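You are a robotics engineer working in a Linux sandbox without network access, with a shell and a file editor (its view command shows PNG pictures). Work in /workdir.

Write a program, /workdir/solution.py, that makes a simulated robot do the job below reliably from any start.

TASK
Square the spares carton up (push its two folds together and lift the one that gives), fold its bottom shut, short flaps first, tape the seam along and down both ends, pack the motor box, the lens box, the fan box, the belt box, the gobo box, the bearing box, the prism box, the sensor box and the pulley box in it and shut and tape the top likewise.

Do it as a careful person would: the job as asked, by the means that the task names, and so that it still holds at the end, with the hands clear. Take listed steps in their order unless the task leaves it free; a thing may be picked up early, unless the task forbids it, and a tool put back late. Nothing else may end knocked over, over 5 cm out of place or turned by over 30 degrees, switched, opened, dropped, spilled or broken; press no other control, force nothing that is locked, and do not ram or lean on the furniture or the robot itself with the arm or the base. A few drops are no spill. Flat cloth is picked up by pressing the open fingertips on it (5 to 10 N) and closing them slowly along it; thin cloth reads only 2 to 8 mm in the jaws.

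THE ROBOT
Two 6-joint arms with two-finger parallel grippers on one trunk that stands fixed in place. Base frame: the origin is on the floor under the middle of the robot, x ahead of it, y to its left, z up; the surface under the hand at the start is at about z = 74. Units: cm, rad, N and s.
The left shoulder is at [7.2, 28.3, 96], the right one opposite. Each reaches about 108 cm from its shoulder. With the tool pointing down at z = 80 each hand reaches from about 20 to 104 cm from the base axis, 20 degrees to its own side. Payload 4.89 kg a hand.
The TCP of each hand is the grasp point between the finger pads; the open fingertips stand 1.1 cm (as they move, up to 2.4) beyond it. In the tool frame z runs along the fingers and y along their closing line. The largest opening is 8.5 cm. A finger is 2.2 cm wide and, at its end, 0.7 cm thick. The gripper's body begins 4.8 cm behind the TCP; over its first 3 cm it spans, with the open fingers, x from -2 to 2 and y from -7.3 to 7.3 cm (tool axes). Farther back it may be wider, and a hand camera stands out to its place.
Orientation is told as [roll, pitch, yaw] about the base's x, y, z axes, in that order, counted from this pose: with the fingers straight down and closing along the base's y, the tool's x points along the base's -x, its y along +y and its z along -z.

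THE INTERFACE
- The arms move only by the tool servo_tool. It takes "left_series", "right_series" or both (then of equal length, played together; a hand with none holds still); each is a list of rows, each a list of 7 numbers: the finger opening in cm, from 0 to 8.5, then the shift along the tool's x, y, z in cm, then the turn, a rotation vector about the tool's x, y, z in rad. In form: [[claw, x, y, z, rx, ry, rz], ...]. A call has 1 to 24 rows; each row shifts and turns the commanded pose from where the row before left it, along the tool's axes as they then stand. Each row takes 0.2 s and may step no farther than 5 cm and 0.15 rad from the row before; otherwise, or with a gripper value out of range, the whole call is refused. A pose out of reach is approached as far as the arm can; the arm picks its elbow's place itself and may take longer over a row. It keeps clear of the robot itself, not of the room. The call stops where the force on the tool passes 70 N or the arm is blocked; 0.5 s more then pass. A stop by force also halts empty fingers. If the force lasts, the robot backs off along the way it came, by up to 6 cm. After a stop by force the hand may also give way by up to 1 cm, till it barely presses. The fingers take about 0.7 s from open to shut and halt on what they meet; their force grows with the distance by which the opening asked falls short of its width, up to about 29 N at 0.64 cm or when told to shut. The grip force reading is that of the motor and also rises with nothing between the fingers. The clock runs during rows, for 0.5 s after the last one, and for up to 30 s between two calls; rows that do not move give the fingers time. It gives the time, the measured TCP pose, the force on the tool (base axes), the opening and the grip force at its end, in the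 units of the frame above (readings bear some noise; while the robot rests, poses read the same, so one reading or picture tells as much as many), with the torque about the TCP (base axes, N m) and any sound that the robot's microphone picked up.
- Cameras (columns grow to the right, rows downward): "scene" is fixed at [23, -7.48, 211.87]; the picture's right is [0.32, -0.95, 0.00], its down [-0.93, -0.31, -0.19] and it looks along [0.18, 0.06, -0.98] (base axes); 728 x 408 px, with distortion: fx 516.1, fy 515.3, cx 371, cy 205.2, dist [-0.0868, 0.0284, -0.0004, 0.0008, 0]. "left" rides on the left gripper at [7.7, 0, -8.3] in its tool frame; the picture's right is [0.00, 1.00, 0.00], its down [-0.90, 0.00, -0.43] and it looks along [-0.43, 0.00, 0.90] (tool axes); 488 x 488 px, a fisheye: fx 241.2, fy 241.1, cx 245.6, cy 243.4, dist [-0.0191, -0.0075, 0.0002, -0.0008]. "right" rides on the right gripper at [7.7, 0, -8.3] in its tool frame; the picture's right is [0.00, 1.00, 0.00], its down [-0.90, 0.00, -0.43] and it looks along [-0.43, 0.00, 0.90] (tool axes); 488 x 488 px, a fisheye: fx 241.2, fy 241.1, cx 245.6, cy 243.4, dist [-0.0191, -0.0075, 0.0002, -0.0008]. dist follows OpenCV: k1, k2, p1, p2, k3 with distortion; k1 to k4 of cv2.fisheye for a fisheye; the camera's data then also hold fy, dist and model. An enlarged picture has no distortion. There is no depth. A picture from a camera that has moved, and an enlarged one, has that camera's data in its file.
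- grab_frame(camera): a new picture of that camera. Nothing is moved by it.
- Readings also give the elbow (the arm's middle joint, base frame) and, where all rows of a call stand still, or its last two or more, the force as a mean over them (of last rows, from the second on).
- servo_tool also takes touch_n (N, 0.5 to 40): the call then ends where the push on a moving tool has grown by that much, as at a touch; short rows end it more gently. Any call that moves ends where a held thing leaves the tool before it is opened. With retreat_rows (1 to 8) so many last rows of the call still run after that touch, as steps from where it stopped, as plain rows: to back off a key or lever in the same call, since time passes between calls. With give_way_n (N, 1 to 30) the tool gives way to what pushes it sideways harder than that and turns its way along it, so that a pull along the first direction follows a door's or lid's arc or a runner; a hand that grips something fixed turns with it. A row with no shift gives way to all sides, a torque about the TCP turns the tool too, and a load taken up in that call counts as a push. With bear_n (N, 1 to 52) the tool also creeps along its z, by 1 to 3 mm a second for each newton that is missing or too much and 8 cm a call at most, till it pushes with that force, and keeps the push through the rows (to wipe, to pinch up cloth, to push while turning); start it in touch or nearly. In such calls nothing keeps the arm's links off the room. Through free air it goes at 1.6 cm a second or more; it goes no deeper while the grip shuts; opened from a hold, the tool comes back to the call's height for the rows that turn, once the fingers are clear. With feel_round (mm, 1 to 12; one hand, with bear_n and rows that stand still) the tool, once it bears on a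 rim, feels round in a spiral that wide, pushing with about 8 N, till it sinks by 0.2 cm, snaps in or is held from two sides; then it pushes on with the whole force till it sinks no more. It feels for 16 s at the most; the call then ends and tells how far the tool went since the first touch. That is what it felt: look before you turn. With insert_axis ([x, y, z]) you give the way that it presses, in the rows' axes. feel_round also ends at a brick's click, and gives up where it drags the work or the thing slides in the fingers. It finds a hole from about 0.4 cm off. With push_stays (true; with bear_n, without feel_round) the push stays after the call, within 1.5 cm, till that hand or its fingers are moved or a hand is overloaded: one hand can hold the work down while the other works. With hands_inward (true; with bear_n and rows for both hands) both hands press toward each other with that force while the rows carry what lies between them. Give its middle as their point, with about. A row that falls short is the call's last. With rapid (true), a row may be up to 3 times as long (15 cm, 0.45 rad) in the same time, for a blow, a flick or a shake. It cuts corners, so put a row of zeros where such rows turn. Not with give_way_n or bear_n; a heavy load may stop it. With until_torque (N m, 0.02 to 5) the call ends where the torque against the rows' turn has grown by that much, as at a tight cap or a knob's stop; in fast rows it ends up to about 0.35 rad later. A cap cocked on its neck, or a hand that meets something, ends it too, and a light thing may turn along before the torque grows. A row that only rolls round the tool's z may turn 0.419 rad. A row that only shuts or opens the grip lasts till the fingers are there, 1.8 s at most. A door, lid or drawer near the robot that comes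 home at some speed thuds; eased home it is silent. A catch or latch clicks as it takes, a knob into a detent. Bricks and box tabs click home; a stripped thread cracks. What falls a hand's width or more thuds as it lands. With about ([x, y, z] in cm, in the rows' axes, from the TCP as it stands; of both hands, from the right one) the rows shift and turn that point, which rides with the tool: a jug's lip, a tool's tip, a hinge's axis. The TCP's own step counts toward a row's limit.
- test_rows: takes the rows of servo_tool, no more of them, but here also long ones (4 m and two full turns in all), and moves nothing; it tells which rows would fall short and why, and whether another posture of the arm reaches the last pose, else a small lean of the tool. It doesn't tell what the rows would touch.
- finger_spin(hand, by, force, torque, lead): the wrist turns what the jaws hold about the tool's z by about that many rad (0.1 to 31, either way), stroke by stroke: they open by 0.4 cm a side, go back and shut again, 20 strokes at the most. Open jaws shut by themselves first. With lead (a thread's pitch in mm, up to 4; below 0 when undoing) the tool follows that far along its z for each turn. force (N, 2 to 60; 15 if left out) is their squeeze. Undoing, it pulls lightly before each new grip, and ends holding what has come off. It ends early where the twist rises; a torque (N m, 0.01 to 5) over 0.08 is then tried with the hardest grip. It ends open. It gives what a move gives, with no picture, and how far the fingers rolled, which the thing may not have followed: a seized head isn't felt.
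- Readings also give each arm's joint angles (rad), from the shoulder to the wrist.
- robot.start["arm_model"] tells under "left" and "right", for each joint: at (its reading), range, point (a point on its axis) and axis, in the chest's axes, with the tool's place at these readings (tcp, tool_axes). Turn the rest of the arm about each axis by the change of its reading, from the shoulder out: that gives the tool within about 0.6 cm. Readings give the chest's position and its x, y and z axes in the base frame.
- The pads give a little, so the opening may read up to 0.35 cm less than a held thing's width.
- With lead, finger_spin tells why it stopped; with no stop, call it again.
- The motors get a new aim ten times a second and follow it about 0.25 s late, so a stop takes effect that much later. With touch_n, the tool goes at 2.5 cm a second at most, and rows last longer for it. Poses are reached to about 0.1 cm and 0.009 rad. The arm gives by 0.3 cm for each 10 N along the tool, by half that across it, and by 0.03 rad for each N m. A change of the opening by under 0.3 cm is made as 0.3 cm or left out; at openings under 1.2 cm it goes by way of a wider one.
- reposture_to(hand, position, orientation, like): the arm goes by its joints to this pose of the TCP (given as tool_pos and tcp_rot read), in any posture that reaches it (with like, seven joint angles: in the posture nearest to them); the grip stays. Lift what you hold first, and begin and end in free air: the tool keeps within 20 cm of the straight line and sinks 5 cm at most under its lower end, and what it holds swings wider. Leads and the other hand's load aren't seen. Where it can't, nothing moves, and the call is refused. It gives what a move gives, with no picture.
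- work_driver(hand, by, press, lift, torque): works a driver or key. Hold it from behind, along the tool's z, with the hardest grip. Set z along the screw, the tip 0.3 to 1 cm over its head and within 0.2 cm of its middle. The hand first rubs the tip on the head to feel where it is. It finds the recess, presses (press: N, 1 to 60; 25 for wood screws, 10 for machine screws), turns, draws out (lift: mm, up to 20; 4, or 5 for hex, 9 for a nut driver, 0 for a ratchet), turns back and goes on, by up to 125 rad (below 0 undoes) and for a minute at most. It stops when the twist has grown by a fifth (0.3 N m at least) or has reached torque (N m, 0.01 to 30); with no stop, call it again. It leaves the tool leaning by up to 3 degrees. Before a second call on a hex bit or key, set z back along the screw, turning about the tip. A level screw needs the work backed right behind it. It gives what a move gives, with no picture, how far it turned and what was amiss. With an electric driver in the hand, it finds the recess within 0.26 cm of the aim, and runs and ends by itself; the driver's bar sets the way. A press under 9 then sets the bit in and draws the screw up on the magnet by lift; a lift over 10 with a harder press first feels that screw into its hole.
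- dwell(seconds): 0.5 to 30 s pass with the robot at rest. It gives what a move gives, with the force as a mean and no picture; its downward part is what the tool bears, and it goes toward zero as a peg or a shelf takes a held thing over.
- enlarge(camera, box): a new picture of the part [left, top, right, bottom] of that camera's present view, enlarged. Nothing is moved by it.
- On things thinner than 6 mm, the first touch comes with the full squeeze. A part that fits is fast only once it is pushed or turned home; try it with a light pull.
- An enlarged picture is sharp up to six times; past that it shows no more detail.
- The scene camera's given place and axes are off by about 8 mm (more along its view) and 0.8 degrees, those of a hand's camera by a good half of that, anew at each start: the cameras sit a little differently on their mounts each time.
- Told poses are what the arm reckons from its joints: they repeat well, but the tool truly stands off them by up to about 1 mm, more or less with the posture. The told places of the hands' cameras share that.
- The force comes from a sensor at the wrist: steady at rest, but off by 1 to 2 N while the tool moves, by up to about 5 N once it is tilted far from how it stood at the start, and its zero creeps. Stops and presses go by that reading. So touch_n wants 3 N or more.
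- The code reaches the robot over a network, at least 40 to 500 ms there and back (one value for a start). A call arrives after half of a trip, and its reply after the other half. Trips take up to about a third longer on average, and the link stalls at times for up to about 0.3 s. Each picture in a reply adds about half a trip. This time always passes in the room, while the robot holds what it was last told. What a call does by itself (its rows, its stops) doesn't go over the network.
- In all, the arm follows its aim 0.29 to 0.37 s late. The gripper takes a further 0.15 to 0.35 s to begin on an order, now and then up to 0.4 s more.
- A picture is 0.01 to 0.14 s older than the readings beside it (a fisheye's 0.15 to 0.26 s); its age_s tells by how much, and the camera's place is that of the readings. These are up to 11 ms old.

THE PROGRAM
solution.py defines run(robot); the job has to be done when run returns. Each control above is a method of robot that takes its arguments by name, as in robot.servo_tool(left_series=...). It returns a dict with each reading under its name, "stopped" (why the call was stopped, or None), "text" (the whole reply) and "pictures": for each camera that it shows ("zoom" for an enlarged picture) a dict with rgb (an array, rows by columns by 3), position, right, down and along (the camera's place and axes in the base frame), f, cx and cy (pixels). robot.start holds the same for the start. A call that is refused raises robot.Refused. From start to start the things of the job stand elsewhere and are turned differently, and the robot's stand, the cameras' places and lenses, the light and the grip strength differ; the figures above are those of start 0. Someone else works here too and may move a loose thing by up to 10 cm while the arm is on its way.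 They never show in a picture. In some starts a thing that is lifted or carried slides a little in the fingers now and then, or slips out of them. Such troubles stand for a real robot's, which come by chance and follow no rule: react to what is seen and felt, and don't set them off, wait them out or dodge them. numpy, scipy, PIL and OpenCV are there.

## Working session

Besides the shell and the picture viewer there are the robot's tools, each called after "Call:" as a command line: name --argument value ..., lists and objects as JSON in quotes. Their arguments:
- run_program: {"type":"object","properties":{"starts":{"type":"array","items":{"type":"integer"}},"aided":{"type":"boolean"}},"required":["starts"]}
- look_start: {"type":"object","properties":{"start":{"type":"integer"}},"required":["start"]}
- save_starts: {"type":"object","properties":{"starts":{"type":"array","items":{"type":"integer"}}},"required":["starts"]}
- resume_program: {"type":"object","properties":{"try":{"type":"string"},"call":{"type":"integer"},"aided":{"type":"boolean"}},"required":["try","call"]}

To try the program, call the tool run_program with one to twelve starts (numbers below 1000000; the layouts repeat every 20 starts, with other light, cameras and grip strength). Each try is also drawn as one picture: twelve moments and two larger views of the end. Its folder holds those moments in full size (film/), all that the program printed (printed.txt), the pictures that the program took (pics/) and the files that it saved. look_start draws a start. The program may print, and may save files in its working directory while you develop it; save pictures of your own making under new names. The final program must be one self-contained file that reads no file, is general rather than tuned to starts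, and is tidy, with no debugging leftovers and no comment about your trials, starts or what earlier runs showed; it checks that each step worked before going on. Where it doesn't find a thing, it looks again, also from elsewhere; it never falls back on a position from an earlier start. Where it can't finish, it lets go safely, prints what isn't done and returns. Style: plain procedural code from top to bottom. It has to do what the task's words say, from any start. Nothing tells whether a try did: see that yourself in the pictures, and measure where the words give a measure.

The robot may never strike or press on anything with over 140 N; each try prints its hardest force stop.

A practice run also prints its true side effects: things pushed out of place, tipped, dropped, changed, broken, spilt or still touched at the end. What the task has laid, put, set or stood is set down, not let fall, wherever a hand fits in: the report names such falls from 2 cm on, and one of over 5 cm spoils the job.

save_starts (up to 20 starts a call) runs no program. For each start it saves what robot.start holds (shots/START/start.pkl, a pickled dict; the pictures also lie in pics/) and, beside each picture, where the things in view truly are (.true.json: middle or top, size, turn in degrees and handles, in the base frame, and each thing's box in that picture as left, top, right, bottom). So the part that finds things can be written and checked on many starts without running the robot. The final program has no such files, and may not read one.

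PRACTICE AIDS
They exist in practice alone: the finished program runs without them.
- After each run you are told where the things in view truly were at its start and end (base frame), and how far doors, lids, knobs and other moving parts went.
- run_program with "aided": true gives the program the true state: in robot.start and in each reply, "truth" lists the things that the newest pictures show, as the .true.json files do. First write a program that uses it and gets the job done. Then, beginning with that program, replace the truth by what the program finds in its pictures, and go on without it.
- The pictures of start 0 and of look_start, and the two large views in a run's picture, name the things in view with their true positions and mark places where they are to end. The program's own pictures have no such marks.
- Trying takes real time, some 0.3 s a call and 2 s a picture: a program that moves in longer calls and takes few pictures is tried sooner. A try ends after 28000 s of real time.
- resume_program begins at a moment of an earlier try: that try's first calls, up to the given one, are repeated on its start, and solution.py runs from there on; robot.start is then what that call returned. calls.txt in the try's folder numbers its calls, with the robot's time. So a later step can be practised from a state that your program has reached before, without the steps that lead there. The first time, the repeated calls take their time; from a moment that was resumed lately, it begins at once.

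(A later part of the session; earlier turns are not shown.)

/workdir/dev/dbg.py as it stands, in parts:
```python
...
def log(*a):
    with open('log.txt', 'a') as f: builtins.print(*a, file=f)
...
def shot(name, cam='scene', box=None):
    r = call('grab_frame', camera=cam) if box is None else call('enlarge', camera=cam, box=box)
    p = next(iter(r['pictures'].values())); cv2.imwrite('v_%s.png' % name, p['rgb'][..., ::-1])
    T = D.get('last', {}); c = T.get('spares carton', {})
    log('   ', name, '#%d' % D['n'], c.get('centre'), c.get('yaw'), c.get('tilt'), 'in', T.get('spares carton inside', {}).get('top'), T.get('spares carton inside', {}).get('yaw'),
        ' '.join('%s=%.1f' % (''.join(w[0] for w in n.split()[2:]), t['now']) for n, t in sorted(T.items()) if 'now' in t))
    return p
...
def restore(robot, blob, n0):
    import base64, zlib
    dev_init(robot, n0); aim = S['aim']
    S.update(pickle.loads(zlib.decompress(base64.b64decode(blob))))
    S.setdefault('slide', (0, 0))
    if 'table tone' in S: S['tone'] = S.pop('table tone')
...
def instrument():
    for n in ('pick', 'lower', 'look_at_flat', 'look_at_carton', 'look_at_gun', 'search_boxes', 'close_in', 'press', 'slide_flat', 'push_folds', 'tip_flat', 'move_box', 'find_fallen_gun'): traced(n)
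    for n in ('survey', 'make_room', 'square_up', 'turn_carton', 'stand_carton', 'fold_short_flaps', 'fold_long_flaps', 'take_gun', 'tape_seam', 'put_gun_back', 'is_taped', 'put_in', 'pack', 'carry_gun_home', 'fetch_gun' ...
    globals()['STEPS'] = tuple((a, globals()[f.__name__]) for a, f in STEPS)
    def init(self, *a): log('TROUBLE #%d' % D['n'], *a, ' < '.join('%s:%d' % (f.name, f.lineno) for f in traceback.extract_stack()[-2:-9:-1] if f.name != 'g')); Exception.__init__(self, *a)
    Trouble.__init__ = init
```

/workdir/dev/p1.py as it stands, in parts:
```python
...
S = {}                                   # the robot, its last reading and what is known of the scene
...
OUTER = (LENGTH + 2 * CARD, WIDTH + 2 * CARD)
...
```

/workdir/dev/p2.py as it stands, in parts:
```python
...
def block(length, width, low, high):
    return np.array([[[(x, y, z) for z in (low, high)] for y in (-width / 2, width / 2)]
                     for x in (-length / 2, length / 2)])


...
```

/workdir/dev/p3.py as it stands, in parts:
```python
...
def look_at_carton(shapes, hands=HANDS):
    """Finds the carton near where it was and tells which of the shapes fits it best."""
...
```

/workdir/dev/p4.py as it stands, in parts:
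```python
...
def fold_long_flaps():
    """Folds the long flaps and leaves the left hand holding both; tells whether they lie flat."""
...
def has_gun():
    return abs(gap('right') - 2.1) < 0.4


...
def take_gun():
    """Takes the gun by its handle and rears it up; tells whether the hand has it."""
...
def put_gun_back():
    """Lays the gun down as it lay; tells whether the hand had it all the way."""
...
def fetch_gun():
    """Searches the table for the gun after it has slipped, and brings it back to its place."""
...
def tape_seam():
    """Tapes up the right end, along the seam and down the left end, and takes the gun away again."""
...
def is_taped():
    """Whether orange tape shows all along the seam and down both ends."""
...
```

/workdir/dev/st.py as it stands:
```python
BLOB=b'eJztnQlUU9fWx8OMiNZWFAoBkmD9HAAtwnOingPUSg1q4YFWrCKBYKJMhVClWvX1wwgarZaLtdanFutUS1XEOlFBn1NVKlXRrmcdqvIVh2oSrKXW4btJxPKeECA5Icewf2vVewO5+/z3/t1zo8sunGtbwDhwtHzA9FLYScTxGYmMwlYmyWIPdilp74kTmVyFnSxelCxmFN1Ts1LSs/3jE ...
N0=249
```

```bash
cd /workdir/dev; cat p3.py
```

```text
# ---------------------------------------------------------------- looking round

SHOULDERS = {'left': vec(7.2, 28.3, 96), 'right': vec(7.2, -28.3, 96)}
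HALVES = {'left': vec(52, 14), 'right': vec(52, -42)}
SURVEY = ((0, -10, 48), (-80, -28, 37), (-80, 22, 37), (0, 25, 33), (0, -12, 30), (80, 22, 37), (80, -28, 37))
SEARCH = ((0, -10, 48), (-80, 22, 42), (0, 22, 42), (80, 22, 42))


def raise_hands(height, hands=HANDS):
    """Straight up, to at least that height over the table; at the end of their reach the hands also draw in."""
    for inward in (0, 4, 8):
        goals = {}
        for h in hands:
            p, R = S['aim'][h]
            goals[h] = above(p + inward * unit(SHOULDERS[h] - p), max(height, p[2] - S['table'])), R
        if not move(**goals):
            return
    raise Trouble('the hands could not be raised')


def stand_by(hand):
    """Takes a hand up and out to its own side."""
    raise_hands(30, [hand])
    go(**{hand: (above(vec(48, 24 if hand == 'left' else -54), 30), DOWN)})


def tour(stops, targets):
    """Each hand's pictures of its target from several sides."""
    raise_hands(32, targets)
    pictures = {h: [] for h in targets}
    for stop in stops:
        move(**{h: viewpoint(above(p, 0), *stop) for h, p in targets.items()})
        for h in targets:
            pictures[h].append(photo(h))
    return pictures


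def feel_table(views):
    """Touches the table in the widest bare place."""
    cells = above(MAP_MIDDLE, 0) + MAP
    score = room(table_map(views)[0]) * (np.abs(cells[..., :2] - (50, 14)) < (12, 18)).all(-1)
    spot = cells[np.unravel_index(score.argmax(), score.shape)]
    go(left=[(above(spot, 25), DOWN, 0), (above(spot, 7), DOWN)])
    if not any(move(left=(above(spot, z), DOWN), step=step, touch_n=4) for z, step in ((3.6, 0.3), (1.4, 0.1), (-1, 0.1))):
        raise Trouble('the table was not felt')
    S['table'] = pose('left')[0][2] - tip_reach(0)
    raise_hands(20, ['left'])


def survey():
    """Calibrates the hands' cameras, feels the table and finds the things on it."""
    pictures = tour(SURVEY, HALVES)
    for h, middle in HALVES.items():
        S['mount'][h] = mount_error(pictures[h], above(middle, 1))[0]
        outer = level_grid(above(middle + (0, 8 if h == 'left' else -20), 0), 16, 1)
        first = pictures[h][0]
        S['tone'][h] = np.median(tones(sample(first['rgb'], project(first, outer))), axis=(0, 1))
    views = [prepared(pictures[h][i], h) for i in range(len(SURVEY)) for h in HANDS]
    feel_table(views)
    S['carton'] = find_flat(views, vec(50, -20, -60), 24, 90)
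    if S['carton'] is None:
        look_at_flat(vec(50, -20, -60), 24, 90)
    S['gun'] = find_gun(views[1::2], vec(54, -55, 0), 20, 60)
    if S['gun'] is None:
        S['gun'] = look_at_gun(vec(54, -55, 0), 20, 60)
    if S['gun'] is None:
        raise Trouble('the tape gun was not found')
    hidden = under(S['carton'], FLAT_LENGTH + 1, TUBE + 1)
    S['boxes'] = find_boxes(views, list(BOXES), hidden)
    S['floor'] = table_map(views)[0] | hidden
    if len(S['boxes']) < len(BOXES):
        search_boxes(list(BOXES), hidden)
    for at, size in S['boxes'].values():
        S['floor'] |= under(at, size[0] + 3, size[1] + 3)


def search_boxes(names, hidden):
    """Looks over the table again for the named boxes."""
    for middle in (HALVES['left'], vec(45, 24), vec(56, 4)):
        views = [prepared(p, 'left') for p in tour(SEARCH, {'left': middle})['left']]
        found = find_boxes(views, names, hidden)
        S['boxes'].update(found)
        if len(found) == len(names):
            break
    return found


def pair_of_views(middle, attempt, hands=HANDS):
    """Two views of a point, which differ with the attempt: one by each hand, or both by the right one."""
    raise_hands(32, hands)
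    lean, distance, swing = ((30, 40, 0), (35, 46, 25), (25, 50, -25))[attempt]
    if hands == HANDS:
        move(left=viewpoint(middle, swing - 80, lean, distance), right=viewpoint(middle, swing + 80, lean, distance))
        return [view(h) for h in HANDS]
    views = []
    for yaw in (125, 70):
        move(right=viewpoint(middle, yaw + swing / 2, lean + 5, distance))
        views.append(view('right'))
    return views


def look_at_flat(guess, reach=12, swing=40):
    for attempt in range(3):
        at = find_flat(pair_of_views(above(guess, 0), attempt), guess, reach, swing)
        if at is not None:
            S['carton'] = at
            return at
    raise Trouble('the flat carton was not found')


def look_at_carton(shapes, hands=HANDS):
    """Finds the carton near where it was and tells which of the shapes fits it best."""
    for attempt in range(3):
        views = pair_of_views(above(S['carton'], shapes[0][..., 2].max() / 2), attempt, hands)
        fits = [fit_block(views, corners, S['carton'], 12, 30) for corners in shapes]
        best = int(np.argmax([score for _, score in fits]))
        if fits[best][1] > 0.5:
            S['carton'] = fits[best][0]
            return best
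    raise Trouble('the carton was not found as it should stand')


def look_at_gun(guess, reach=12, swing=40):
    raise_hands(26, ['right'])
    for distance in (34, 44, 52):
        views = []
        for yaw, lean in ((70, 15), (0, 0)):
            move(right=viewpoint(above(guess, 3) - 4 * axes(guess[2])[0], guess[2] + yaw, lean, distance))
            views.append(view('right'))
        at = find_gun(views, guess, reach, swing)
        if at is not None:
            return at
    return None


# ---------------------------------------------------------------- handling the boxes

SEAM, ROLLING = -55, -87                 # the carton's heading while it is worked on, and while it is rolled over


def tilted(yaw, tilt):
    return leaning(-axes(yaw)[0], tilt)


def holding(base, yaw, tilt, width):
    """The hand's pose on a box whose underside's middle is at `base`."""
    R = tilted(yaw, tilt)
    return base + UP * (0.5 + 1.1 * abs(R[2, 0])) - R[:, 2] * (tip_reach(width) - 0.5) + UP * 0.5, R


def grasps(name, carton, tilt, heading=SEAM):
    """The ways to take a box, best first: heading, width between the jaws, opening.

    A good way has room for the fingers, keeps the camera and the wrist over bare table and has not failed just now."""
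    at, size = S['boxes'][name]
    others = [(a, *s[:2]) for n, (a, s) in S['boxes'].items() if n != name] + [carton]
    ways = []
    for quarter in range(4):
        yaw, width = SEAM + wrap(at[2] + 90 * quarter - SEAM), size[1 - quarter % 2]
        tips = placed([(x, y * (width / 2 + 0.5), 0) for x in (-1.3, 0, 1.3) for y in (-1, 1)], (at[0], at[1], yaw))
        clear = min([distance_to(tips, *o).min() for o in others] + [9])
        hand = above(at, 2) + vec(LENS, (0, 0, -20)) @ tilted(yaw, tilt).T
        cost = (8 * max(2 - clear, 0) + 0.6 * max(6 - room_at(S['floor'], hand).min(), 0) + (wrap(yaw - heading) / 90) ** 2
                + 2 * sum(abs(wrap(yaw - missed)) < 45 for missed in S['missed']))
        ways.append((cost, yaw, width, width + np.clip(2 * (clear - 0.7), 1.0, 2.6)))
    return [way[1:] for way in sorted(ways) if abs(way[1] - SEAM) < 140]


def look_at_box(name):
    """Updates a box's pose from right above it; False if it is not there."""
    at, size = S['boxes'][name]
    for yaw, lean in ((SEAM, 0), (0, 15)):
        move(left=viewpoint(above(at, size[2]), yaw, lean, 29))
        views = [view('left')]
        box = fit_box(views, name, at, 1.6)
        box = box and fit_box(views, name, box[0], 1.6)
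        if box and is_box(views, name, *box):
            S['boxes'][name] = box
            return True
    return False


def locate(name, hidden):
    """Looks for a box where it was, and then all over the table."""
    if name in S['boxes'] and look_at_box(name):
        return True
    return name in search_boxes([n for n in BOXES if n not in S['packed']], hidden) and look_at_box(name)


def pick(name, tilt, ways):
    """Takes a box off the table with the left hand; returns its heading and its width in the jaws, or None."""
    for yaw, width, opening in ways:
        p, R = holding(above(S['boxes'][name][0], 0), yaw, tilt, width)
        if not move(left=[(p + UP * 19, R, opening), (p + UP * 4.5, R)]):
            if not move(left=(p, R), step=0.5, touch_n=6):
                grip('left', 0)
                if abs(gap('left') - width) < 0.6 and not move(left=shifted('left', UP * 4.6), step=1.5):
                    S['missed'] = []
                    return yaw, width
            S['missed'].append(yaw)
            let_go(width)
            return None
        raise_hands(24, ['left'])
    return None


def lower(base, yaw, tilt, width, floor=0.0):
    """Lowers the held box till it stands, at `base` or deeper; returns the height of its underside."""
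    p, R = holding(base, yaw, tilt, width)
    depth = base[2] - S['table'] - floor
    for z, step, touch in ((0.6, 0.5, 6), (-1.2, 0.1, 3), (-1.3 - depth, 0.25, 4)):
        if move(left=(p + UP * z, R), step=step, touch_n=touch):
            break
    return floor + depth + pose('left')[0][2] - p[2]


def let_go(width):
    grip('left', width + 1.3)
    go(left=shifted('left', UP * 4.5), step=1.5)
    raise_hands(24, ['left'])


def move_box(name, busy, carton, tilt=0, heading=SEAM):
    """Sets a box down at a free place on the left, outside the busy cells."""
    held = pick(name, tilt, grasps(name, carton, tilt, heading))
    if not held:
        return
    (yaw, width), (at, size) = held, S['boxes'][name]
    cells = above(MAP_MIDDLE, 0) + MAP
    handy = (np.abs(cells[..., :2] - (52, 22)) < (17, 18)).all(-1)
    free = S['floor'].copy()
    for other, (a, s) in S['boxes'].items():
        free &= ~under(a, *s[:2]) | (other == name)
    fits = np.minimum(room(free), 6.0) * handy * (room(~busy) > 3.6)
    spot = cells[np.unravel_index((fits - 0.01 * np.linalg.norm(cells - above(at, 0), axis=-1)).argmax(), fits.shape)]
    if tilt:
        raise_hands(24, ['left'])
        move(left=holding(spot + UP * 21, SEAM, tilt, width))
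    move(left=holding(spot + UP * 4.6, SEAM, tilt, width), step=3)
    if gap('left') > width - 1:
        lower(spot, SEAM, tilt, width)
        S['boxes'][name] = (vec(spot[0], spot[1], at[2] + SEAM - yaw), size)
    let_go(width)


def clear_space(busy):
    """Moves the boxes that stand in the busy cells out of the way."""
    flat = (S['carton'], FLAT_LENGTH + 1, TUBE + 1)
    for _ in range(2 * len(BOXES)):
        inside = [n for n, (at, size) in S['boxes'].items() if (under(at, *size[:2]) & busy).any()]
        if not inside:
            return
        name = max(inside, key=lambda n: S['boxes'][n][0][1])
        if locate(name, under(*flat)):
            move_box(name, busy, flat)
    raise Trouble('the boxes could not be moved out of the way')


# ---------------------------------------------------------------- squaring and turning the carton

def distance_to_gun(points):
    local = own_frame(points, S['gun'])
    parts = [distance_to(points, (*placed([middle], S['gun'])[0, :2], S['gun'][2]), *size)
             for middle, size in (((-8.7, -1.6, 0), (13.4, 2.4)), ((11.5, -3.5, 0), (8, 5.6)))]
    return np.min(parts + [np.linalg.norm(local[..., :2] - HUB[:2], axis=-1) - 5.6], axis=0)


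def squeeze(along):
    """The force with which the hands press toward each other."""
    return (force('right') - force('left')) @ along / 2


def close_in(poses, half, along, newtons):
    """Brings the hands together till they squeeze with that force; returns half their distance."""
    idle = squeeze(along)
    for _ in range(6):
        move(**poses(half), step=0.35)
        excess = squeeze(along) - idle - newtons
        if abs(excess) < 2.5:
            return half
        half += np.clip(excess / 32, -0.35, 0.35)
    return None


def slide_flat(goal):
    """Takes the flat carton by two opposite edges and slides it toward a pose."""
    at = S['carton']
    turn = wrap(goal[2] - at[2])
    quarter = min(range(4), key=lambda k: abs(wrap(at[2] + 90 * k + 90 + np.clip(turn / 2, -15, 15))))
    heading = wrap(at[2] + 90 * quarter)
    turn = np.clip(heading + turn, -138, -50) - heading
    wide = (FLAT_LENGTH, TUBE)[quarter % 2] / 2 + 2.1

    def fingers(middle, turned, half, height, offset):
        along, across = axes(heading + turned)
        p = above(middle, height + tip_reach(0)) + across * offset
        return {'left': (p - along * half, down(heading + turned), 0),
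                'right': (p + along * half, down(heading + turned + 180), 0)}

    offsets = sorted(range(-10, 11), key=lambda o: 0.1 * abs(o) - min(distance_to_gun(fingers(at, 0, wide, 0, o)['right'][0]), 4))
    offset = next((o for o in offsets if in_reach(*[fingers(at, 0, wide, z, o) for z in (14, -0.5)])), None)
    if offset is None:
        raise Trouble('the flat carton lies out of reach')
    go(**fingers(at, 0, wide, 14, offset))
    go(**fingers(at, 0, wide, 6, offset))
    if not move(**fingers(at, 0, wide, 0.42, offset), step=0.5, touch_n=5):
        half = close_in(lambda h: fingers(at, 0, h, 0.42, offset), wide - 1.1, axes(heading)[0], 8)
        if half:
            swivel = goal - (min(abs(turn) / 4, 5), 0, 0)
            stops = [fingers(swivel, turn * t, half, 0.42, offset) for t in np.linspace(0, 1, 9)]
            stops += [fingers(goal, turn, h, 0.42, offset) for h in (half, wide)]
            if not move(**{h: [stop[h] for stop in stops] for h in HANDS}, step=1.2, turn=0.06):
                at = vec(goal[0], goal[1], at[2] + turn)
    look_at_flat(at, 16)


def make_room():
    """Brings the flat carton to where both hands can work it, with nothing near."""
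    goal = vec(50, -14.5, -82)
    while distance_to_gun(above(goal, 0) - (3, 0, 0)) < 25.5:
        goal[1] += 0.5
    S['bench'] = goal - (0, 0.5, 0)
    stand_by('right')
    clear_space(MAP_MIDDLE[1] + MAP[..., 1] < goal[1] + 25.5)
    look_at_flat(S['carton'])
    for _ in range(6):
        if np.linalg.norm((S['carton'] - goal)[:2]) < 2.5 and abs(wrap(S['carton'][2] - goal[2])) < 5:
            return
        slide_flat(goal)
    raise Trouble('the flat carton could not be brought to the middle')


def push_folds(newtons, height):
    """Pushes the flat carton's folds together, lifts the right one and leads it well past square.

    The right hand's outer fingertip pushes at that height; its inner one later caps the fold."""
    yaw = S['carton'][2]
    along, across = axes(yaw)
    origin = above(S['carton'], 0) - along * (FLAT_LENGTH / 2 + 1)
    straddling = rot(across, 10) @ down(yaw + 90)

    def stop(s, z, tilt=0):
        R = rot(across, -tilt)
        return origin + along * s + UP * z + R @ (2.4 * UP - 1.1 * along), R @ down(yaw), 0

    def pusher(s, z):
        return origin + along * s + UP * z + straddling @ vec(0, 4.25, -1.1), straddling, 8.5

    def raised(deg):
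        c, s = np.cos(np.radians(deg)), np.sin(np.radians(deg))
        z = WIDTH * s + np.interp(deg, [20, 40, 90, 105, 115], [height - 0.52, -0.28, -0.28, -0.48, -0.78])
        x = np.interp(deg, [40, 80], [WIDTH * c + CARD * s, ((z - CARD) * c + CARD) / s])
        x -= np.interp(deg, [10, 20, 40, 90, 110], [yielded, 0.55 * yielded, 0.8, 0.4, 0.3])
        tilt, low = (np.interp(deg, [40, 70, 90, 110], values) for values in ([0, 15, 30, 48], [0.15, 0.75, 2.2, 5.0]))
        wall = np.interp(deg, [40, 70], [-CARD * s, ((low - CARD) * c - CARD) / s])
        return stop(wall, low, tilt), pusher(LENGTH + x, z)

    def lift(*angles):
        left, right = zip(*map(raised, angles))
        return move(left=list(left), right=list(right), step=0.5, turn=0.06)

    start = FLAT_LENGTH + 2.4
    go(left=[stop(0, z) for z in (14, 2)], right=[pusher(start, z) for z in (14, 2)])
    if move(left=stop(0, 0.15), right=pusher(start, height), step=0.3, touch_n=6):
        return
    if not move(right=pusher(FLAT_LENGTH - 2, height), step=0.25, touch_n=10):
        return
    for _ in range(5):
        missing = newtons - force('right') @ along
        if missing > 3:
            move(right=shifted('right', -along * min(1.2, missing / 17)), step=0.4)
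    yielded = (pusher(FLAT_LENGTH, height)[0] - S['aim']['right'][0]) @ along
    if yielded > 4.5 or lift(5, 10) or lift(15, 20, 30) or force('right') @ along > 27:
        move(right=[pusher(FLAT_LENGTH - 0.5, 2), pusher(start, 1)], step=0.5)
        return
    lift(*range(40, 111, 10))
    go(left=[shifted('left', -along * 3 + UP * 2), shifted('left', -along * 12 + UP * 12)])
    move(right=[raised(deg)[1] for deg in (*range(115, 131, 5), 134, *range(130, 64, -5))], step=0.9)
    go(right=shifted('right', along * 2 + UP * 6))


def lying(deg):
    """The corners of the tube on its side, with its short walls raised by an angle."""
    corners = block(LENGTH + 2 * CARD, TUBE, 0, (WIDTH + 2 * CARD) * np.sin(np.radians(deg)))
    corners[..., 0] += WIDTH / 2 * np.cos(np.radians(deg)) * vec(-1, 1)
    return corners


def square_up():
    for newtons, height in ((42, 0.6), (50, 0.75), (55, 0.45), (55, 0.6)):
        push_folds(newtons, height)
        if look_at_carton([lying(deg) for deg in (70, 82, 58, 40, 20, 4)]) < 3:
            return
    raise Trouble('the carton could not be squared up')


def clamping(middle, yaw, half, spin):
    """Both hands' poses with their fingertips on the carton's end walls."""
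    along = axes(yaw)[0]
    poses = {}
    for hand, out in zip(HANDS, (-along, along)):
        R = rot(along, spin) @ leaning(out, 45)
        poses[hand] = (middle + out * half + R @ vec(1.1, 0, -2.0), R, 6.0)
    return poses


def turn_carton(stance, new_height, heading):
    """Clamps the carton by its end walls and stands it on the bench place at a heading.

    Where the height of the walls' middle is to change, it is rolled a quarter turn away from the robot.
    Returns the numbers of quarter turns that it may have made."""
    corners, height, offset = stance
    yaw, spin, wide = S['carton'][2], 45 * (new_height != height), corners[..., 0].max() + 2.3
    middle = above(S['carton'], height) + axes(yaw)[1] * offset
    go(**clamping(above(middle, 27), yaw, wide, spin))
    half, rolled = None, [0]
    if not move(**clamping(middle, yaw, wide, spin), step=2):
        half = close_in(lambda h: clamping(middle, yaw, h, spin), 10.9, axes(yaw)[0], 14)
    if half:
        high = 16.5 if spin else height + 1
        states = [(middle, yaw, half, spin), (above(middle, high), yaw, half, spin),
                  (above(S['bench'], high), heading, half, -spin), (above(S['bench'], new_height + 1), heading, half, -spin)]
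        poses = [clamping(*[a + (b - a) * t for a, b in zip(start, end)])
                 for start, end in zip(states, states[1:]) for t in (0.25, 0.5, 0.75, 1)]
        stopped = move(**{h: [p[h] for p in poses] for h in HANDS}, step=1.5, turn=0.08)
        if spin:
            rolled = [1] if not stopped and squeeze(axes(heading)[0]) > 6 else [0, 1]
        middle, yaw, spin = above(S['bench'], new_height - 1), heading, -spin
        move(**clamping(middle, yaw, half, spin), step=0.15, touch_n=4)
        S['carton'] = vec(middle[0], middle[1], yaw)
    middle[2] += S['aim']['left'][0][2] - clamping(middle, yaw, wide, spin)['left'][0][2]
    move(**clamping(middle, yaw, wide, spin), step=0.6)
    go(**clamping(above(middle, 27), yaw, wide, spin))
    go(**clamping(above(middle, 32), yaw, wide, 0))
    return rolled


def stand_carton(*stances):
    """Rolls the carton from the first of some stances through to the last and heads it for the work."""
    now = 0
    for _ in range(3 * len(stances) + 1):
        last = now == len(stances) - 1
        heading = SEAM if last else ROLLING
        astray = np.linalg.norm((S['carton'] - S['bench'])[:2]) - stances[now][2]
        ready = abs(S['carton'][2] - heading) < (4 if last else 12) and astray < (2 if last else 9.5)
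        if ready and last:
            return
        rolled = turn_carton(stances[now], stances[now + ready][1], heading)
        now += rolled[look_at_carton([stances[now + k][0] for k in rolled])]
    raise Trouble('the carton could not be turned')
```

```bash
cd /workdir/dev; cat p2.py
```

```text
# ---------------------------------------------------------------- cameras

LENS = vec(7.7, 0, -8.3)                 # a hand's camera in its tool frame
CLEAR_ROWS = 0.58                        # the share of a hand's picture above its fingers
LEFT_REACH = -32                         # how far to the right the left hand can fetch a box
MAP_MIDDLE, MAP_PER_CM = vec(55, -15), 3
MAP = np.stack(np.meshgrid(np.arange(-40, 40, 1 / MAP_PER_CM), np.arange(-65, 65, 1 / MAP_PER_CM), [0.0],
                           indexing='ij'), -1)[:, :, 0]


def corrected(picture, error):
    """The picture with its camera shifted and turned in the camera's own axes."""
    C = np.column_stack([picture['right'], picture['down'], picture['along']])
    turned = C @ Rotation.from_rotvec(np.radians(error[3:])).as_matrix()
    return dict(picture, position=picture['position'] + C @ error[:3],
                right=turned[:, 0], down=turned[:, 1], along=turned[:, 2])


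def project(picture, points):
    d = np.asarray(points, float) - picture['position']
    x, y, z = d @ picture['right'], d @ picture['down'], d @ picture['along']
    r = np.hypot(x, y) + 1e-9
    t = np.arctan2(r, z)
    s = t * np.polyval([*picture['dist'][::-1], 1], np.minimum(t * t, 1.5)) / r
    return np.stack([picture['cx'] + picture['f'] * x * s, picture['cy'] + picture['fy'] * y * s], -1)


def rays(picture, pixels):
    u, v = (pixels[..., 0] - picture['cx']) / picture['f'], (pixels[..., 1] - picture['cy']) / picture['fy']
    t = r = np.hypot(u, v) + 1e-9
    for _ in range(6):
        t = r / np.polyval([*picture['dist'][::-1], 1], t * t)
    local = np.stack([u / r * np.sin(t), v / r * np.sin(t), np.cos(t)], -1)
    return local @ np.array([picture['right'], picture['down'], picture['along']])


def in_view(picture, pixels):
    height, width = picture['rgb'].shape[:2]
    return ((np.hypot(pixels[..., 0] - width / 2, pixels[..., 1] - height / 2) < 0.47 * width)
            & (pixels[..., 1] < CLEAR_ROWS * height))


def sample(image, pixels):
    """The image's values at any array of pixel positions."""
    flat = pixels.reshape(-1, 2).astype(np.float32)
    padded = np.resize(flat, (-(-len(flat) // 1000), 1000, 2))
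    values = cv2.remap(image, padded, None, cv2.INTER_LINEAR, borderMode=cv2.BORDER_REPLICATE)
    return values.reshape(-1, *image.shape[2:])[:len(flat)].reshape(*pixels.shape[:-1], *image.shape[2:])


def level_grid(centre, half, per_cm):
    """Points of a level square; rows run along x and columns along y."""
    k = np.arange(-half * per_cm, half * per_cm + 1) / per_cm
    return centre + np.stack([*np.meshgrid(k, k, indexing='ij'), np.zeros((len(k), len(k)))], -1)


def mount_error(pictures, centre):
    """The camera's error on its mount, from marks that several views share."""
    grid = level_grid(centre, 32, 8)
    sift = cv2.SIFT_create(nfeatures=1200, contrastThreshold=0.012)
    marks = []
    for p in pictures:
        pixels = project(p, grid)
        grey = cv2.cvtColor(sample(p['rgb'], pixels), cv2.COLOR_RGB2GRAY)
        keys, codes = sift.detectAndCompute(grey, in_view(p, pixels).astype(np.uint8))
        at = sample(grid.astype(np.float32), np.array([k.pt for k in keys]) - 0.25)
        marks.append((at, project(p, at), codes))
    pairs = []
    for i in range(len(pictures)):
        for j in range(i):
            (a, pa, ca), (b, pb, cb) = marks[i], marks[j]
            near = np.linalg.norm(a[:, None] - b, axis=-1) < 7
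            unlike = np.where(near, (ca ** 2).sum(1)[:, None] + (cb ** 2).sum(1) - 2 * ca @ cb.T, 1e6)
            best = unlike.argmin(1)
            two = np.sort(unlike, axis=1)[:, :2]
            sure = (two[:, 0] < np.minimum(0.55 * two[:, 1], 6e4)) & (unlike.argmin(0)[best] == np.arange(len(a)))
            pairs.append((i, j, pa[sure], pb[best[sure]]))

    def misses(error):
        views = [corrected(p, error) for p in pictures]
        out = []
        for i, j, pa, pb in pairs:
            normal = np.cross(rays(views[i], pa), rays(views[j], pb))
            out.append(normal @ (views[i]['position'] - views[j]['position']) / np.linalg.norm(normal, axis=1))
        return np.concatenate(out)

    error = np.zeros(6)
    for scale in (0.5, 0.15, 0.06):
        error = least_squares(lambda e: np.r_[misses(e), np.repeat(0.04 * e, 12)], error, loss='cauchy', f_scale=scale).x
    return error, int((np.abs(misses(error)) < 0.1).sum())


def tones(rgb):
    """Log ratios red/green and blue/green, which shadows hardly change."""
    logs = np.log(np.asarray(rgb, np.float32) + 8)
    return logs[..., [0, 2]] - logs[..., 1:2]


def ramp(values, zero, one):
    return np.clip((values - zero) / (one - zero), 0, 1).astype(np.float32)


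def prepared(picture, hand):
    """The picture with its true pose and with maps of bare table, cardboard, orange and red."""
    smooth = cv2.GaussianBlur(picture['rgb'].astype(np.float32), (0, 0), 0.6)
    red, blue = np.moveaxis(tones(smooth), -1, 0)
    table_red, table_blue = S['tone'][hand]
    blue = blue - table_blue
    return dict(corrected(picture, S['mount'][hand]), smooth=smooth,
                bare=ramp(red / table_red, 0.4, 0.7) * ramp(np.abs(blue), 0.17, 0.09),
                card=ramp(red - blue, 0.6 * table_red + 0.05, 0.3),
                orange=ramp(red - blue, 0.7, 1.0), red=ramp(red + blue, 0.15, 0.55))


def photo(hand):
    if S['moved']:
        rest()
    return call('grab_frame', camera=hand)['pictures'][hand]


def view(hand):
    return prepared(photo(hand), hand)


def viewpoint(at, yaw, lean, distance):
    """The hand's pose that has its camera that far from a point and the point clear of the fingers."""
    R = leaning(-axes(yaw)[0], lean)
    return at - R[:, 2] * distance - R @ LENS, R


# ---------------------------------------------------------------- finding things

def placed(points, poses):
    """Points of a thing's own frame (z over the table) for each of its poses (x, y, yaw)."""
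    poses = np.asarray(poses, float)[..., None, :]
    c, s = np.cos(np.radians(poses[..., 2])), np.sin(np.radians(poses[..., 2]))
    x, y, z = np.asarray(points, float).T
    return np.stack([poses[..., 0] + c * x - s * y, poses[..., 1] + s * x + c * y, S['table'] + z + 0 * c], -1)


def own_frame(points, at):
    """The inverse of `placed`, for one pose."""
    return (points - above(at, 0)) @ rot(UP, at[2])


def distance_to(points, at, length, width):
    """The level distance from points to a rectangle."""
    return np.linalg.norm(np.maximum(np.abs(own_frame(points, at)[..., :2]) - (length / 2, width / 2), 0), axis=-1)


def contrasts(views, layer, outlines, poses, offset):
    """For each pose, the mean step of a map from just inside the outlines to just outside."""
    total, count = 0, 0
    for v, (points, normals) in zip(views, outlines):
        inner, outer = (project(v, placed(points + side * offset * normals, poses)) for side in (-1, 1))
        contrast = sample(v[layer], inner) - sample(v[layer], outer)
        if contrast.ndim == 3:
            contrast = np.tanh(np.linalg.norm(contrast, axis=-1) / 60)
        seen = in_view(v, inner) & in_view(v, outer)
        total, count = total + (contrast * seen).sum(1), count + seen.sum(1)
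    return total / np.maximum(count, max(0.6 * count.max(), 1))


def fit(views, layer, outlines, guess, reach, swing, coarsest=2.0):
    """The pose whose outlines best part a map's inside from its outside, and that contrast.

    Each view has an outline of points and outward normals in the thing's own frame."""
    radius = max(np.linalg.norm(points[:, :2], axis=1).max() for points, _ in outlines)
    step, best = min(coarsest, reach / 3), np.array(guess, float)
    while step > 0.035:
        turn = min(np.degrees(step / radius), swing / 2)
        moves = np.arange(-round(reach / step), round(reach / step) + 1) * step
        turns = np.arange(-round(swing / turn), round(swing / turn) + 1) * turn
        poses = best + np.stack(np.meshgrid(moves, moves, turns), -1).reshape(-1, 3)
        best = poses[contrasts(views, layer, outlines, poses, max(0.75 * step, 0.2)).argmax()]
        reach, swing, step = 1.5 * step, 1.5 * turn, step / 2
    return best, float(contrasts(views, layer, outlines, best[None], np.clip(radius / 20, 0.3, 0.7))[0])


def edge(a, b, normal, count):
    t = np.linspace(0.08, 0.92, count)[:, None]
    return vec(*a) * (1 - t) + vec(*b) * t, np.tile(unit(normal), (count, 1))


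def joined(edges):
    return tuple(np.concatenate(part) for part in zip(*edges))


def rectangle(length, width, z, count=6):
    x, y = length / 2, width / 2
    return joined([edge((s * x, -y, z), (s * x, y, z), (s, 0, 0), count) for s in (-1, 1)]
                  + [edge((-x, s * y, z), (x, s * y, z), (0, s, 0), count) for s in (-1, 1)])


def silhouette(v, at, corners, count=7):
    """The outline of a block's eight corners (indexed [x][y][z]) as a view shows it."""
    eye, middle = own_frame(v['position'], at), corners.mean((0, 1, 2))
    edges = []
    for axis in range(3):
        for a, b in np.moveaxis(corners, axis, 2).reshape(4, 2, 3):
            normal = unit(np.cross(b - a, a - eye))
            normal *= np.sign(normal @ (a - middle))
            if ((corners - a) @ normal).max() < 1e-3:
                edges.append(edge(a, b, normal, count))
    return joined(edges)


def block(length, width, low, high):
    return np.array([[[(x, y, z) for z in (low, high)] for y in (-width / 2, width / 2)]
                     for x in (-length / 2, length / 2)])


def centred(views, corners, at):
    """A cardboard block's pose, corrected so that its outline misses evenly all round."""
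    misses = []
    for v in views:
        points, normals = silhouette(v, at, corners, 12)
        pixels = project(v, placed((points + np.linspace(-1.2, 1.2, 25)[:, None, None] * normals).reshape(-1, 3), at)).reshape(25, -1, 2)
        values = sample(v['card'], pixels)
        sharp = in_view(v, pixels).all(0) & (values[0] > 0.8) & (values[-1] < 0.2)
        misses.append(np.column_stack([normals[:, :2], np.radians(np.cross(points, normals)[:, 2]), np.ones(len(points)),
                                       (values.mean(0) - 0.5) * 2.5])[sharp])
    misses = np.concatenate(misses)
    x, y, turn, _ = least_squares(lambda e: np.r_[misses[:, :4] @ e - misses[:, 4], 0.1 * e], np.zeros(4), loss='soft_l1', f_scale=0.2).x
    return at + rot(UP, at[2]) @ vec(x, y, turn)


def fit_block(views, corners, guess, reach, swing):
    """The pose of a cardboard block of the given corners, and how well it fits."""
    for span, turn in ((reach, swing), (1.2, 4)):
        guess, score = fit(views, 'card', [silhouette(v, guess, corners) for v in views], guess, span, turn)
    return centred(views, corners, centred(views, corners, guess)), score


def find_flat(views, guess, reach, swing):
    """The flat carton's middle, headed toward the end where its long wall lies on top."""
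    at, _ = fit(views[:2], 'card', [rectangle(FLAT_LENGTH, TUBE, 0.8)] * 2, guess, reach, swing)
    corners = block(FLAT_LENGTH, TUBE, 0.0, 1.0)
    at, score = fit(views, 'card', [silhouette(v, at, corners) for v in views], at, 1.2, 4)
    if score < 0.4:
        return None
    darkness = []
    for side in (-1, 1):
        slots = np.array([(side * 3.5 + dx, y, 1.0) for y in (-11, -9, -7, 7, 9, 11) for dx in np.linspace(-1, 1, 17)])
        pixels = [project(v, placed(slots, at)).reshape(6, 17, 2) for v in views]
        lines = np.concatenate([sample(v['smooth'], p)[..., 0][in_view(v, p).all(1)] for v, p in zip(views, pixels)])
        darkness.append(np.mean(1 - lines.min(1) / lines.max(1)))
    return vec(at[0], at[1], wrap(at[2] + 180 * np.argmax(darkness)))


def find_gun(views, guess, reach, swing):
    """The pose of the tape gun as it lies on its side, from its red hub and handle."""
    round_it = np.array([axes(a)[0] for a in range(0, 360, 24)])
    hub = (HUB + 3.7 * round_it, round_it)
    handle = [edge((-15, -1.6 + 1.2 * s, 3.4), (-3, -1.6 + 1.2 * s, 3.4), (0, s, 0), 8) for s in (-1, 1)]
    at, _ = fit(views[:2], 'red', [joined([hub] + handle)] * 2, guess, reach, swing, 1.3)
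    corners = block(12.8, 2.1, 1.4, 4.4) + (-8.7, -1.6, 0)
    outlines = []
    for v in views:
        points, normals = silhouette(v, at, corners, 8)
        outlines.append(joined([hub, (points[points[:, 0] < -3], normals[points[:, 0] < -3])]))
    at, score = fit(views, 'red', outlines, at, 1.2, 6)
    return at if min(score, contrasts(views, 'red', [hub] * len(views), at[None], 0.7)[0]) > 0.35 else None


def shown(views, layer, points):
    """For each point, the share of the views with no cardboard in the way that show a colour there."""
    hits, count = 0, 0
    for v in views:
        pixels = project(v, points)
        clear = in_view(v, pixels) * np.maximum(1 - sample(v['card'], pixels), sample(v['orange'], pixels))
        hits, count = hits + clear * sample(v[layer], pixels), count + clear
    ground = S['table'] + S['top'] * (distance_to(points, S['carton'], *OUTER) == 0)
    return hits / np.maximum(count, 3) * (points[..., 2] > ground - 0.5)


def find_fallen_gun(views):
    """However the gun has fallen: its handle's middle, and its heading, pitch and roll."""
    cells = (above(MAP_MIDDLE, 0) + MAP[::3, ::3, None] + np.arange(1, 25)[:, None] * UP).reshape(-1, 3)
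    red = cells[shown(views, 'red', cells) > 0.65]
    if len(red) < 50:
        return None
    parts = (('red', 1, [(x, y, z) for x in np.linspace(-6.2, 6.2, 7) for y in (-0.8, 0.8) for z in (-1.2, 1.2)]),
             ('orange', 1, [(12.8, 2.45, z) + 4.9 * axes(a)[0] for a in range(0, 360, 30) for z in (-2, 2)]),
             ('orange', 0.5, [(22.85, -3.45, z) for z in range(-2, 3)]))
    chance = np.random.default_rng(0)
    a, b = chance.choice(red, (2, 3000))
    x, y, z = (b - a).T
    fits = []
    for rolled in (0, 90, 180, -90):
        poses = np.column_stack([(a + b) / 2, *np.degrees([np.arctan2(y, x), np.arctan2(-z, np.hypot(x, y))]), 0 * x + rolled])
        for spread in np.geomspace(1.5, 0.1, 10):
            frames = Rotation.from_euler('ZYX', poses[:, 3:], degrees=True).inv().as_matrix()
            scores = sum(weight * shown(views, layer, poses[:, None, :3] + points @ frames).mean(1) for layer, weight, points in parts)
            best = poses[np.argsort(-scores)[:12]]
            poses = np.repeat(best, 40, axis=0) + chance.normal(size=(480, 6)) * spread * (1, 1, 1, 6, 6, 0)
        fits.append((scores.max(), best[0]))
    score, best = max(fits, key=lambda f: f[0])
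    return (best[:3], *best[3:]) if score > 1.0 else None


def handle_in_jaws():
    """How far behind and above the TCP the held gun's handle runs, from its width row by row; its end comes first."""
    v, R = view('right'), pose('right')[1]
    labels = cv2.connectedComponents((v['red'] > 0.5).astype(np.uint8))[1]
    handle = labels == np.bincount(labels[80:200, 200:290].ravel(), minlength=2)[1:].argmax() + 1
    lines = (handle.sum(1) > 40).argmax() + np.arange(15, 120)
    redness = v['rgb'].astype(np.float32) @ np.float32([1, -0.5, -0.5])
    sides = []
    for border, out in ((handle[lines].argmax(1), -1), (handle.shape[1] - handle[lines, ::-1].argmax(1), 1)):
        profile = sample(redness, np.stack(np.broadcast_arrays(border[:, None] + out * np.arange(-4.5, 5) - 0.5, lines[:, None]), -1))
        share = np.clip((profile - profile[:, -1:]) / np.maximum(profile[:, :1] - profile[:, -1:], 1), 0, 1)
        ray = rays(v, np.column_stack([border + out * (share.sum(1) - 5) - 0.5, lines - 15 * (lines == lines[0])])) @ R
        sides.append(ray / ray[:, 2:])
    depths = 2.2 / np.maximum(sides[1][:, 1] - sides[0][:, 1], 0.05)
    depths[0] = np.median(depths[1:16])
    points = LENS + (sides[0] + sides[1]) / 2 * depths[:, None]
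    return points[:, 0], -points[:, 2]


def table_map(views):
    """For each cell of the map, whether some view shows bare table there, and how many views hold it."""
    cells = above(MAP_MIDDLE, 0.8) + MAP
    bare, seen = np.zeros((2, *MAP.shape[:2]), int)
    for v in views:
        pixels, d = project(v, cells), cells - v['position']
        good = in_view(v, pixels) & (np.hypot(d[..., 0], d[..., 1]) < -1.5 * d[..., 2])
        bare += good & (sample(v['bare'], pixels) > 0.6)
        seen += good
    return bare > 0.2 * seen, seen


def room(mask):
    """The distance in cm from each cell to the edge of a mask."""
    return cv2.distanceTransform(mask.astype(np.uint8), cv2.DIST_L2, 5) / MAP_PER_CM


def room_at(mask, points):
    return sample(room(mask), ((points[:, :2] - MAP_MIDDLE - MAP[0, 0, :2]) * MAP_PER_CM)[:, ::-1])


def under(at, length, width):
    """The map's cells under a rectangle."""
    local = np.abs(own_frame(above(MAP_MIDDLE, 0) + MAP, at))
    return (local[..., 0] < length / 2) & (local[..., 1] < width / 2)


def colour_at(views, points):
    """The mean colour of the points in the views that have the least glare there."""
    colours = np.array([np.median(sample(v['smooth'], p), axis=0)
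                        for v in views for p in [project(v, points)] if in_view(v, p).all()])
    if not len(colours):
        return None
    return colours[np.argsort(colours.min(1))[:(len(colours) + 1) // 2]].mean(0)


def colour_gap(colour, name):
    """How far a colour is from a box's, under some light and glare."""
    light, glare = np.meshgrid(np.geomspace(0.5, 2, 15), np.linspace(0, 0.15, 7))
    tried = 255 * np.minimum(light[..., None] * ((vec(*BOXES[name][1]) / 255) ** 2.2 + glare[..., None]), 1) ** (1 / 2.2)
    return float((np.linalg.norm(tried - colour, axis=-1) + 80 * glare + 12 * np.abs(np.log(light))).min())


def is_box(views, name, at, size, base=0.0):
    """Whether the colour of the face there is like the named box's."""
    colour = colour_at(views, level_grid(above(at, base + size[2]), 1.2, 2.5).reshape(-1, 3))
    return colour is not None and colour_gap(colour, name) < min(colour_gap(colour, n) for n in BOXES) + 30


def find_boxes(views, names, hidden):
    """Where the named boxes stand on the table, outside the hidden cells: name -> (pose, size)."""
    bare, seen = table_map(views)
    taken = ~bare & ~hidden
    depth = room(taken)
    wide = room(depth < 4.2) < 5.5
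    depth[wide | (seen < 1) | (MAP_MIDDLE[1] + MAP[..., 1] < LEFT_REACH)] = 0
    spots = []
    while depth.max() > 1.1 and len(spots) < 20:
        cell = np.unravel_index(depth.argmax(), depth.shape)
        centre, radius = above(MAP_MIDDLE, 2.4) + MAP[cell], depth[cell]
        depth[np.linalg.norm(MAP - MAP[cell], axis=-1) < radius + 1.4] = 0
        colour = colour_at(views, level_grid(centre, 1.2, 2.5).reshape(-1, 3))
        if colour is not None:
            spots.append((centre, radius, colour))
    if not spots:
        return {}
    cost = np.array([[colour_gap(colour, n) + 25 * abs(radius - 0.15 - min(BOXES[n][0][:2]) / 2)
                      for _, radius, colour in spots] for n in names])
    found = {}
    for i, j in zip(*linear_sum_assignment(np.minimum(cost, 110))):
        steepest = sorted(views, key=lambda v: unit(spots[j][0] - v['position'])[2])
        close = [v for v in steepest if in_view(v, project(v, spots[j][0]))][:3]
        box = fit_box(close, names[i], spots[j][0], 1.0)
        if cost[i, j] < 110 and box:
            found[names[i]] = box
    return found


def fit_box(views, name, near, reach, base=0.0):
    """A box's pose and its size as it stands, from the edges of its upper face."""
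    w, d, h = BOXES[name][0]
    fits = [(*fit(views, 'smooth', [rectangle(size[0], size[1], base + size[2])] * len(views),
                  vec(near[0], near[1], 0), reach, 45 if size[0] == size[1] else 90, 0.4), size)
            for size in sorted({(w, d, h), (w, h, d), (d, h, w)})]
    at, score, size = max(fits, key=lambda f: f[1] + 0.08 * (f[2] == (w, d, h)))
    return (at, size) if score > 0.5 else None
```

```bash
cd /workdir/dev; python3 rs.py 077_start122 lost; tail -15 ../runs/077_start122/log.txt | cut -c1-260; cat > t2.py <<'EOF'
def run(robot):
    restore(robot, BLOB, N0); instrument()
    try:
        top = S['top']; shut = block(*OUTER, 0, top)
        fetch_gun()
        look_at_carton([shut]); shot('a')
        log('taped', is_taped())
        for _ in range(2):
            if fold_long_flaps():
                look_at_carton([shut], ('right',))
                if take_gun():
                    tape_seam()
                if not (has_gun() and put_gun_back()):
                    fetch_gun()
            look_at_carton([shut])
            if is_taped():
                break
        shot('b')
    except Exception: log(traceback.format_exc())
EOF
./mk.sh p1.py p2.py p3.py p4.py p5.py dbg.py st.py t2.py
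```

```text
/workdir/runs/077_start122 249
#247 servo t467 L [46.3 -9.7 92.5] [-2.3  0.7 22.2] 7.51 R [ 54.7 -55.4 104.8] [0.6 1.6 1.7] 5.04  thud
== lost at #249 t472 mine [ 50.9  -14.99 -56.31] true [44.5, -19.2, 86.4] -55.0 90 in [50.8, -14.9, 90.6] -55.0 bbf=90 bw=93 fbf=90 lbf=90 lw=87 rbf=90
#250 servo t473 L [ 46.3  -9.6 103.4] [ 0.   0.  -0.5] 7.03 R [ 54.8 -55.4 105.8] [0.1 1.2 2.1] 0.0 stopped in row 4 (left hand): the held thing left the tool;  
{'name': 'red tape gun', 'centre': [68.0, -58.1, 78.9], 'size': [30.7, 12.5, 5.8], 'yaw': 170.0, 'tilt': 90, 'foot_top_z': [67.6, 90.3], 'handles': [[77.2, -59.7, 77.2]]}
== toured at #267 t495 mine [ 50.9  -14.99 -56.31] true [44.2, -19.4, 86.4] -56.0 90 in [50.5, -15.1, 90.6] -56.0 bbf=53 bw=92 fbf=53 lbf=89 lw=88 rbf=89 rw=88
```

Call:
resume_program --try "077_start122" --call 249 --aided true

```text
start 122: the program ran to its end; ended at 830 s after 210 calls; force stops 0; side effects: none; picture: runs/087_start122/film.png
truly, at the start (base frame, cm): spares carton middle [52.3, -21.5, 74.2], turned -83.0 degrees; motor box middle [70.0, 3.0, 75.8], turned 0.0 degrees; spares carton inside top [48.1, -22.0, 81.8], turned -83.0 degrees; lens box middle [78.8, 9.7, 75.6], turned 93.0 degrees; fan box middle [46.1, 18.0, 75.2], turned -71.0 degrees; belt box middle [55.7, 12.4, 75.1], turned 49.0 degrees; gobo box middle [62.3, 25.5, 75.0], turned 76.0 degrees; bearing box middle [80.1, -0.8, 75.4], turned -131.0 degrees; prism box middle [54.9, 22.0, 75.5], turned 81.0 degrees; sensor box middle [41.7, -2.6, 75.0], turned -108.0 degrees; pulley box middle [51.1, 0.7, 75.3], turned -124.0 degrees; spares carton back top flap middle [62.7, -35.4, 75.1], turned to 0.0 degrees (shut 90.0, open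 0.0); spares carton back wall middle [54.1, -36.4, 75.1], turned to 178.0 degrees (shut 90.0, open 0.0); spares carton front top flap middle [60.9, -20.5, 74.2], turned to 0.0 degrees (shut 90.0, open 0.0); spares carton left top flap middle [60.1, -17.0, 74.8], turned to 0.0 degrees (shut 90.0, open 0.0); spares carton left wall middle [51.9, -18.0, 74.8], turned to 2.0 degrees (shut 90.0, open 0.0)
truly, at the end (base frame, cm): spares carton middle [44.3, -19.5, 86.4], turned -56.0 degrees; motor box middle [68.7, 30.9, 75.8], turned 35.0 degrees; spares carton inside top [50.6, -15.2, 90.6], turned -56.0 degrees; lens box middle [68.7, 14.6, 75.6], turned 125.0 degrees; fan box middle [46.1, 18.0, 75.2], turned -71.0 degrees; belt box middle [59.6, 14.8, 75.1], turned 35.0 degrees; gobo box middle [62.3, 25.5, 75.0], turned 76.0 degrees; bearing box middle [55.4, 30.1, 75.4], turned -146.0 degrees; prism box middle [54.9, 22.0, 75.5], turned 81.0 degrees; spares carton right bottom flap middle [55.1, -21.5, 90.8], turned to 90.0 degrees (shut 90.0, open 0.0); spares carton left bottom flap middle [46.5, -9.4, 90.8], turned to 90.0 degrees (shut 90.0, open 0.0); spares carton right wall middle [57.1, -24.7, 86.4], turned to 87.7 degrees (shut 90.0, open 0.0); spares carton left wall middle [44.5, -6.2, 86.4], turned to 87.7 degrees (shut 90.0, open 0.0); spares carton front bottom flap middle [47.4, -17.4, 91.2], turned to 90.3 degrees (shut 90.0, open 0.0); spares carton back bottom flap middle [54.2, -13.5, 91.2], turned to 90.3 degrees (shut 90.0, open 0.0); spares carton back wall middle [57.3, -11.4, 86.4], turned to 92.3 degrees (shut 90.0, open 0.0)
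truly, parts that move: spares carton back top flap turns from 90 (shut) to 0 (open) degrees: 0 at the start, 0 to 2.7 on the way, 1.4 at the end; spares carton back wall turns from 90 (shut) to 0 (open) degrees: 178 at the start, 92.2 to 178 on the way, 92.3 at the end; spares carton front top flap turns from 90 (shut) to 0 (open) degrees: 0 at the start, -1 to 1.5 on the way, 0.1 at the end; spares carton left top flap turns from 90 (shut) to 0 (open) degrees: 0 at the start, 0 to 0 on the way, 0 at the end; spares carton left wall turns from 90 (shut) to 0 (open) degrees: 2 at the start, 2 to 87.8 on the way, 87.7 at the end; spares carton left bottom flap turns from 90 (shut) to 0 (open) degrees: 90 at the start, 88.7 to 90 on the way, 90 at the end; spares carton front bottom flap turns from 90 (shut) to 0 (open) degrees: 90.3 at the start, 52.6 to 90.3 on the way, 90.3 at the end; spares carton back bottom flap turns from 90 (shut) to 0 (open) degrees: 90.3 at the start, 52.6 to 90.3 on the way, 90.3 at the end
```

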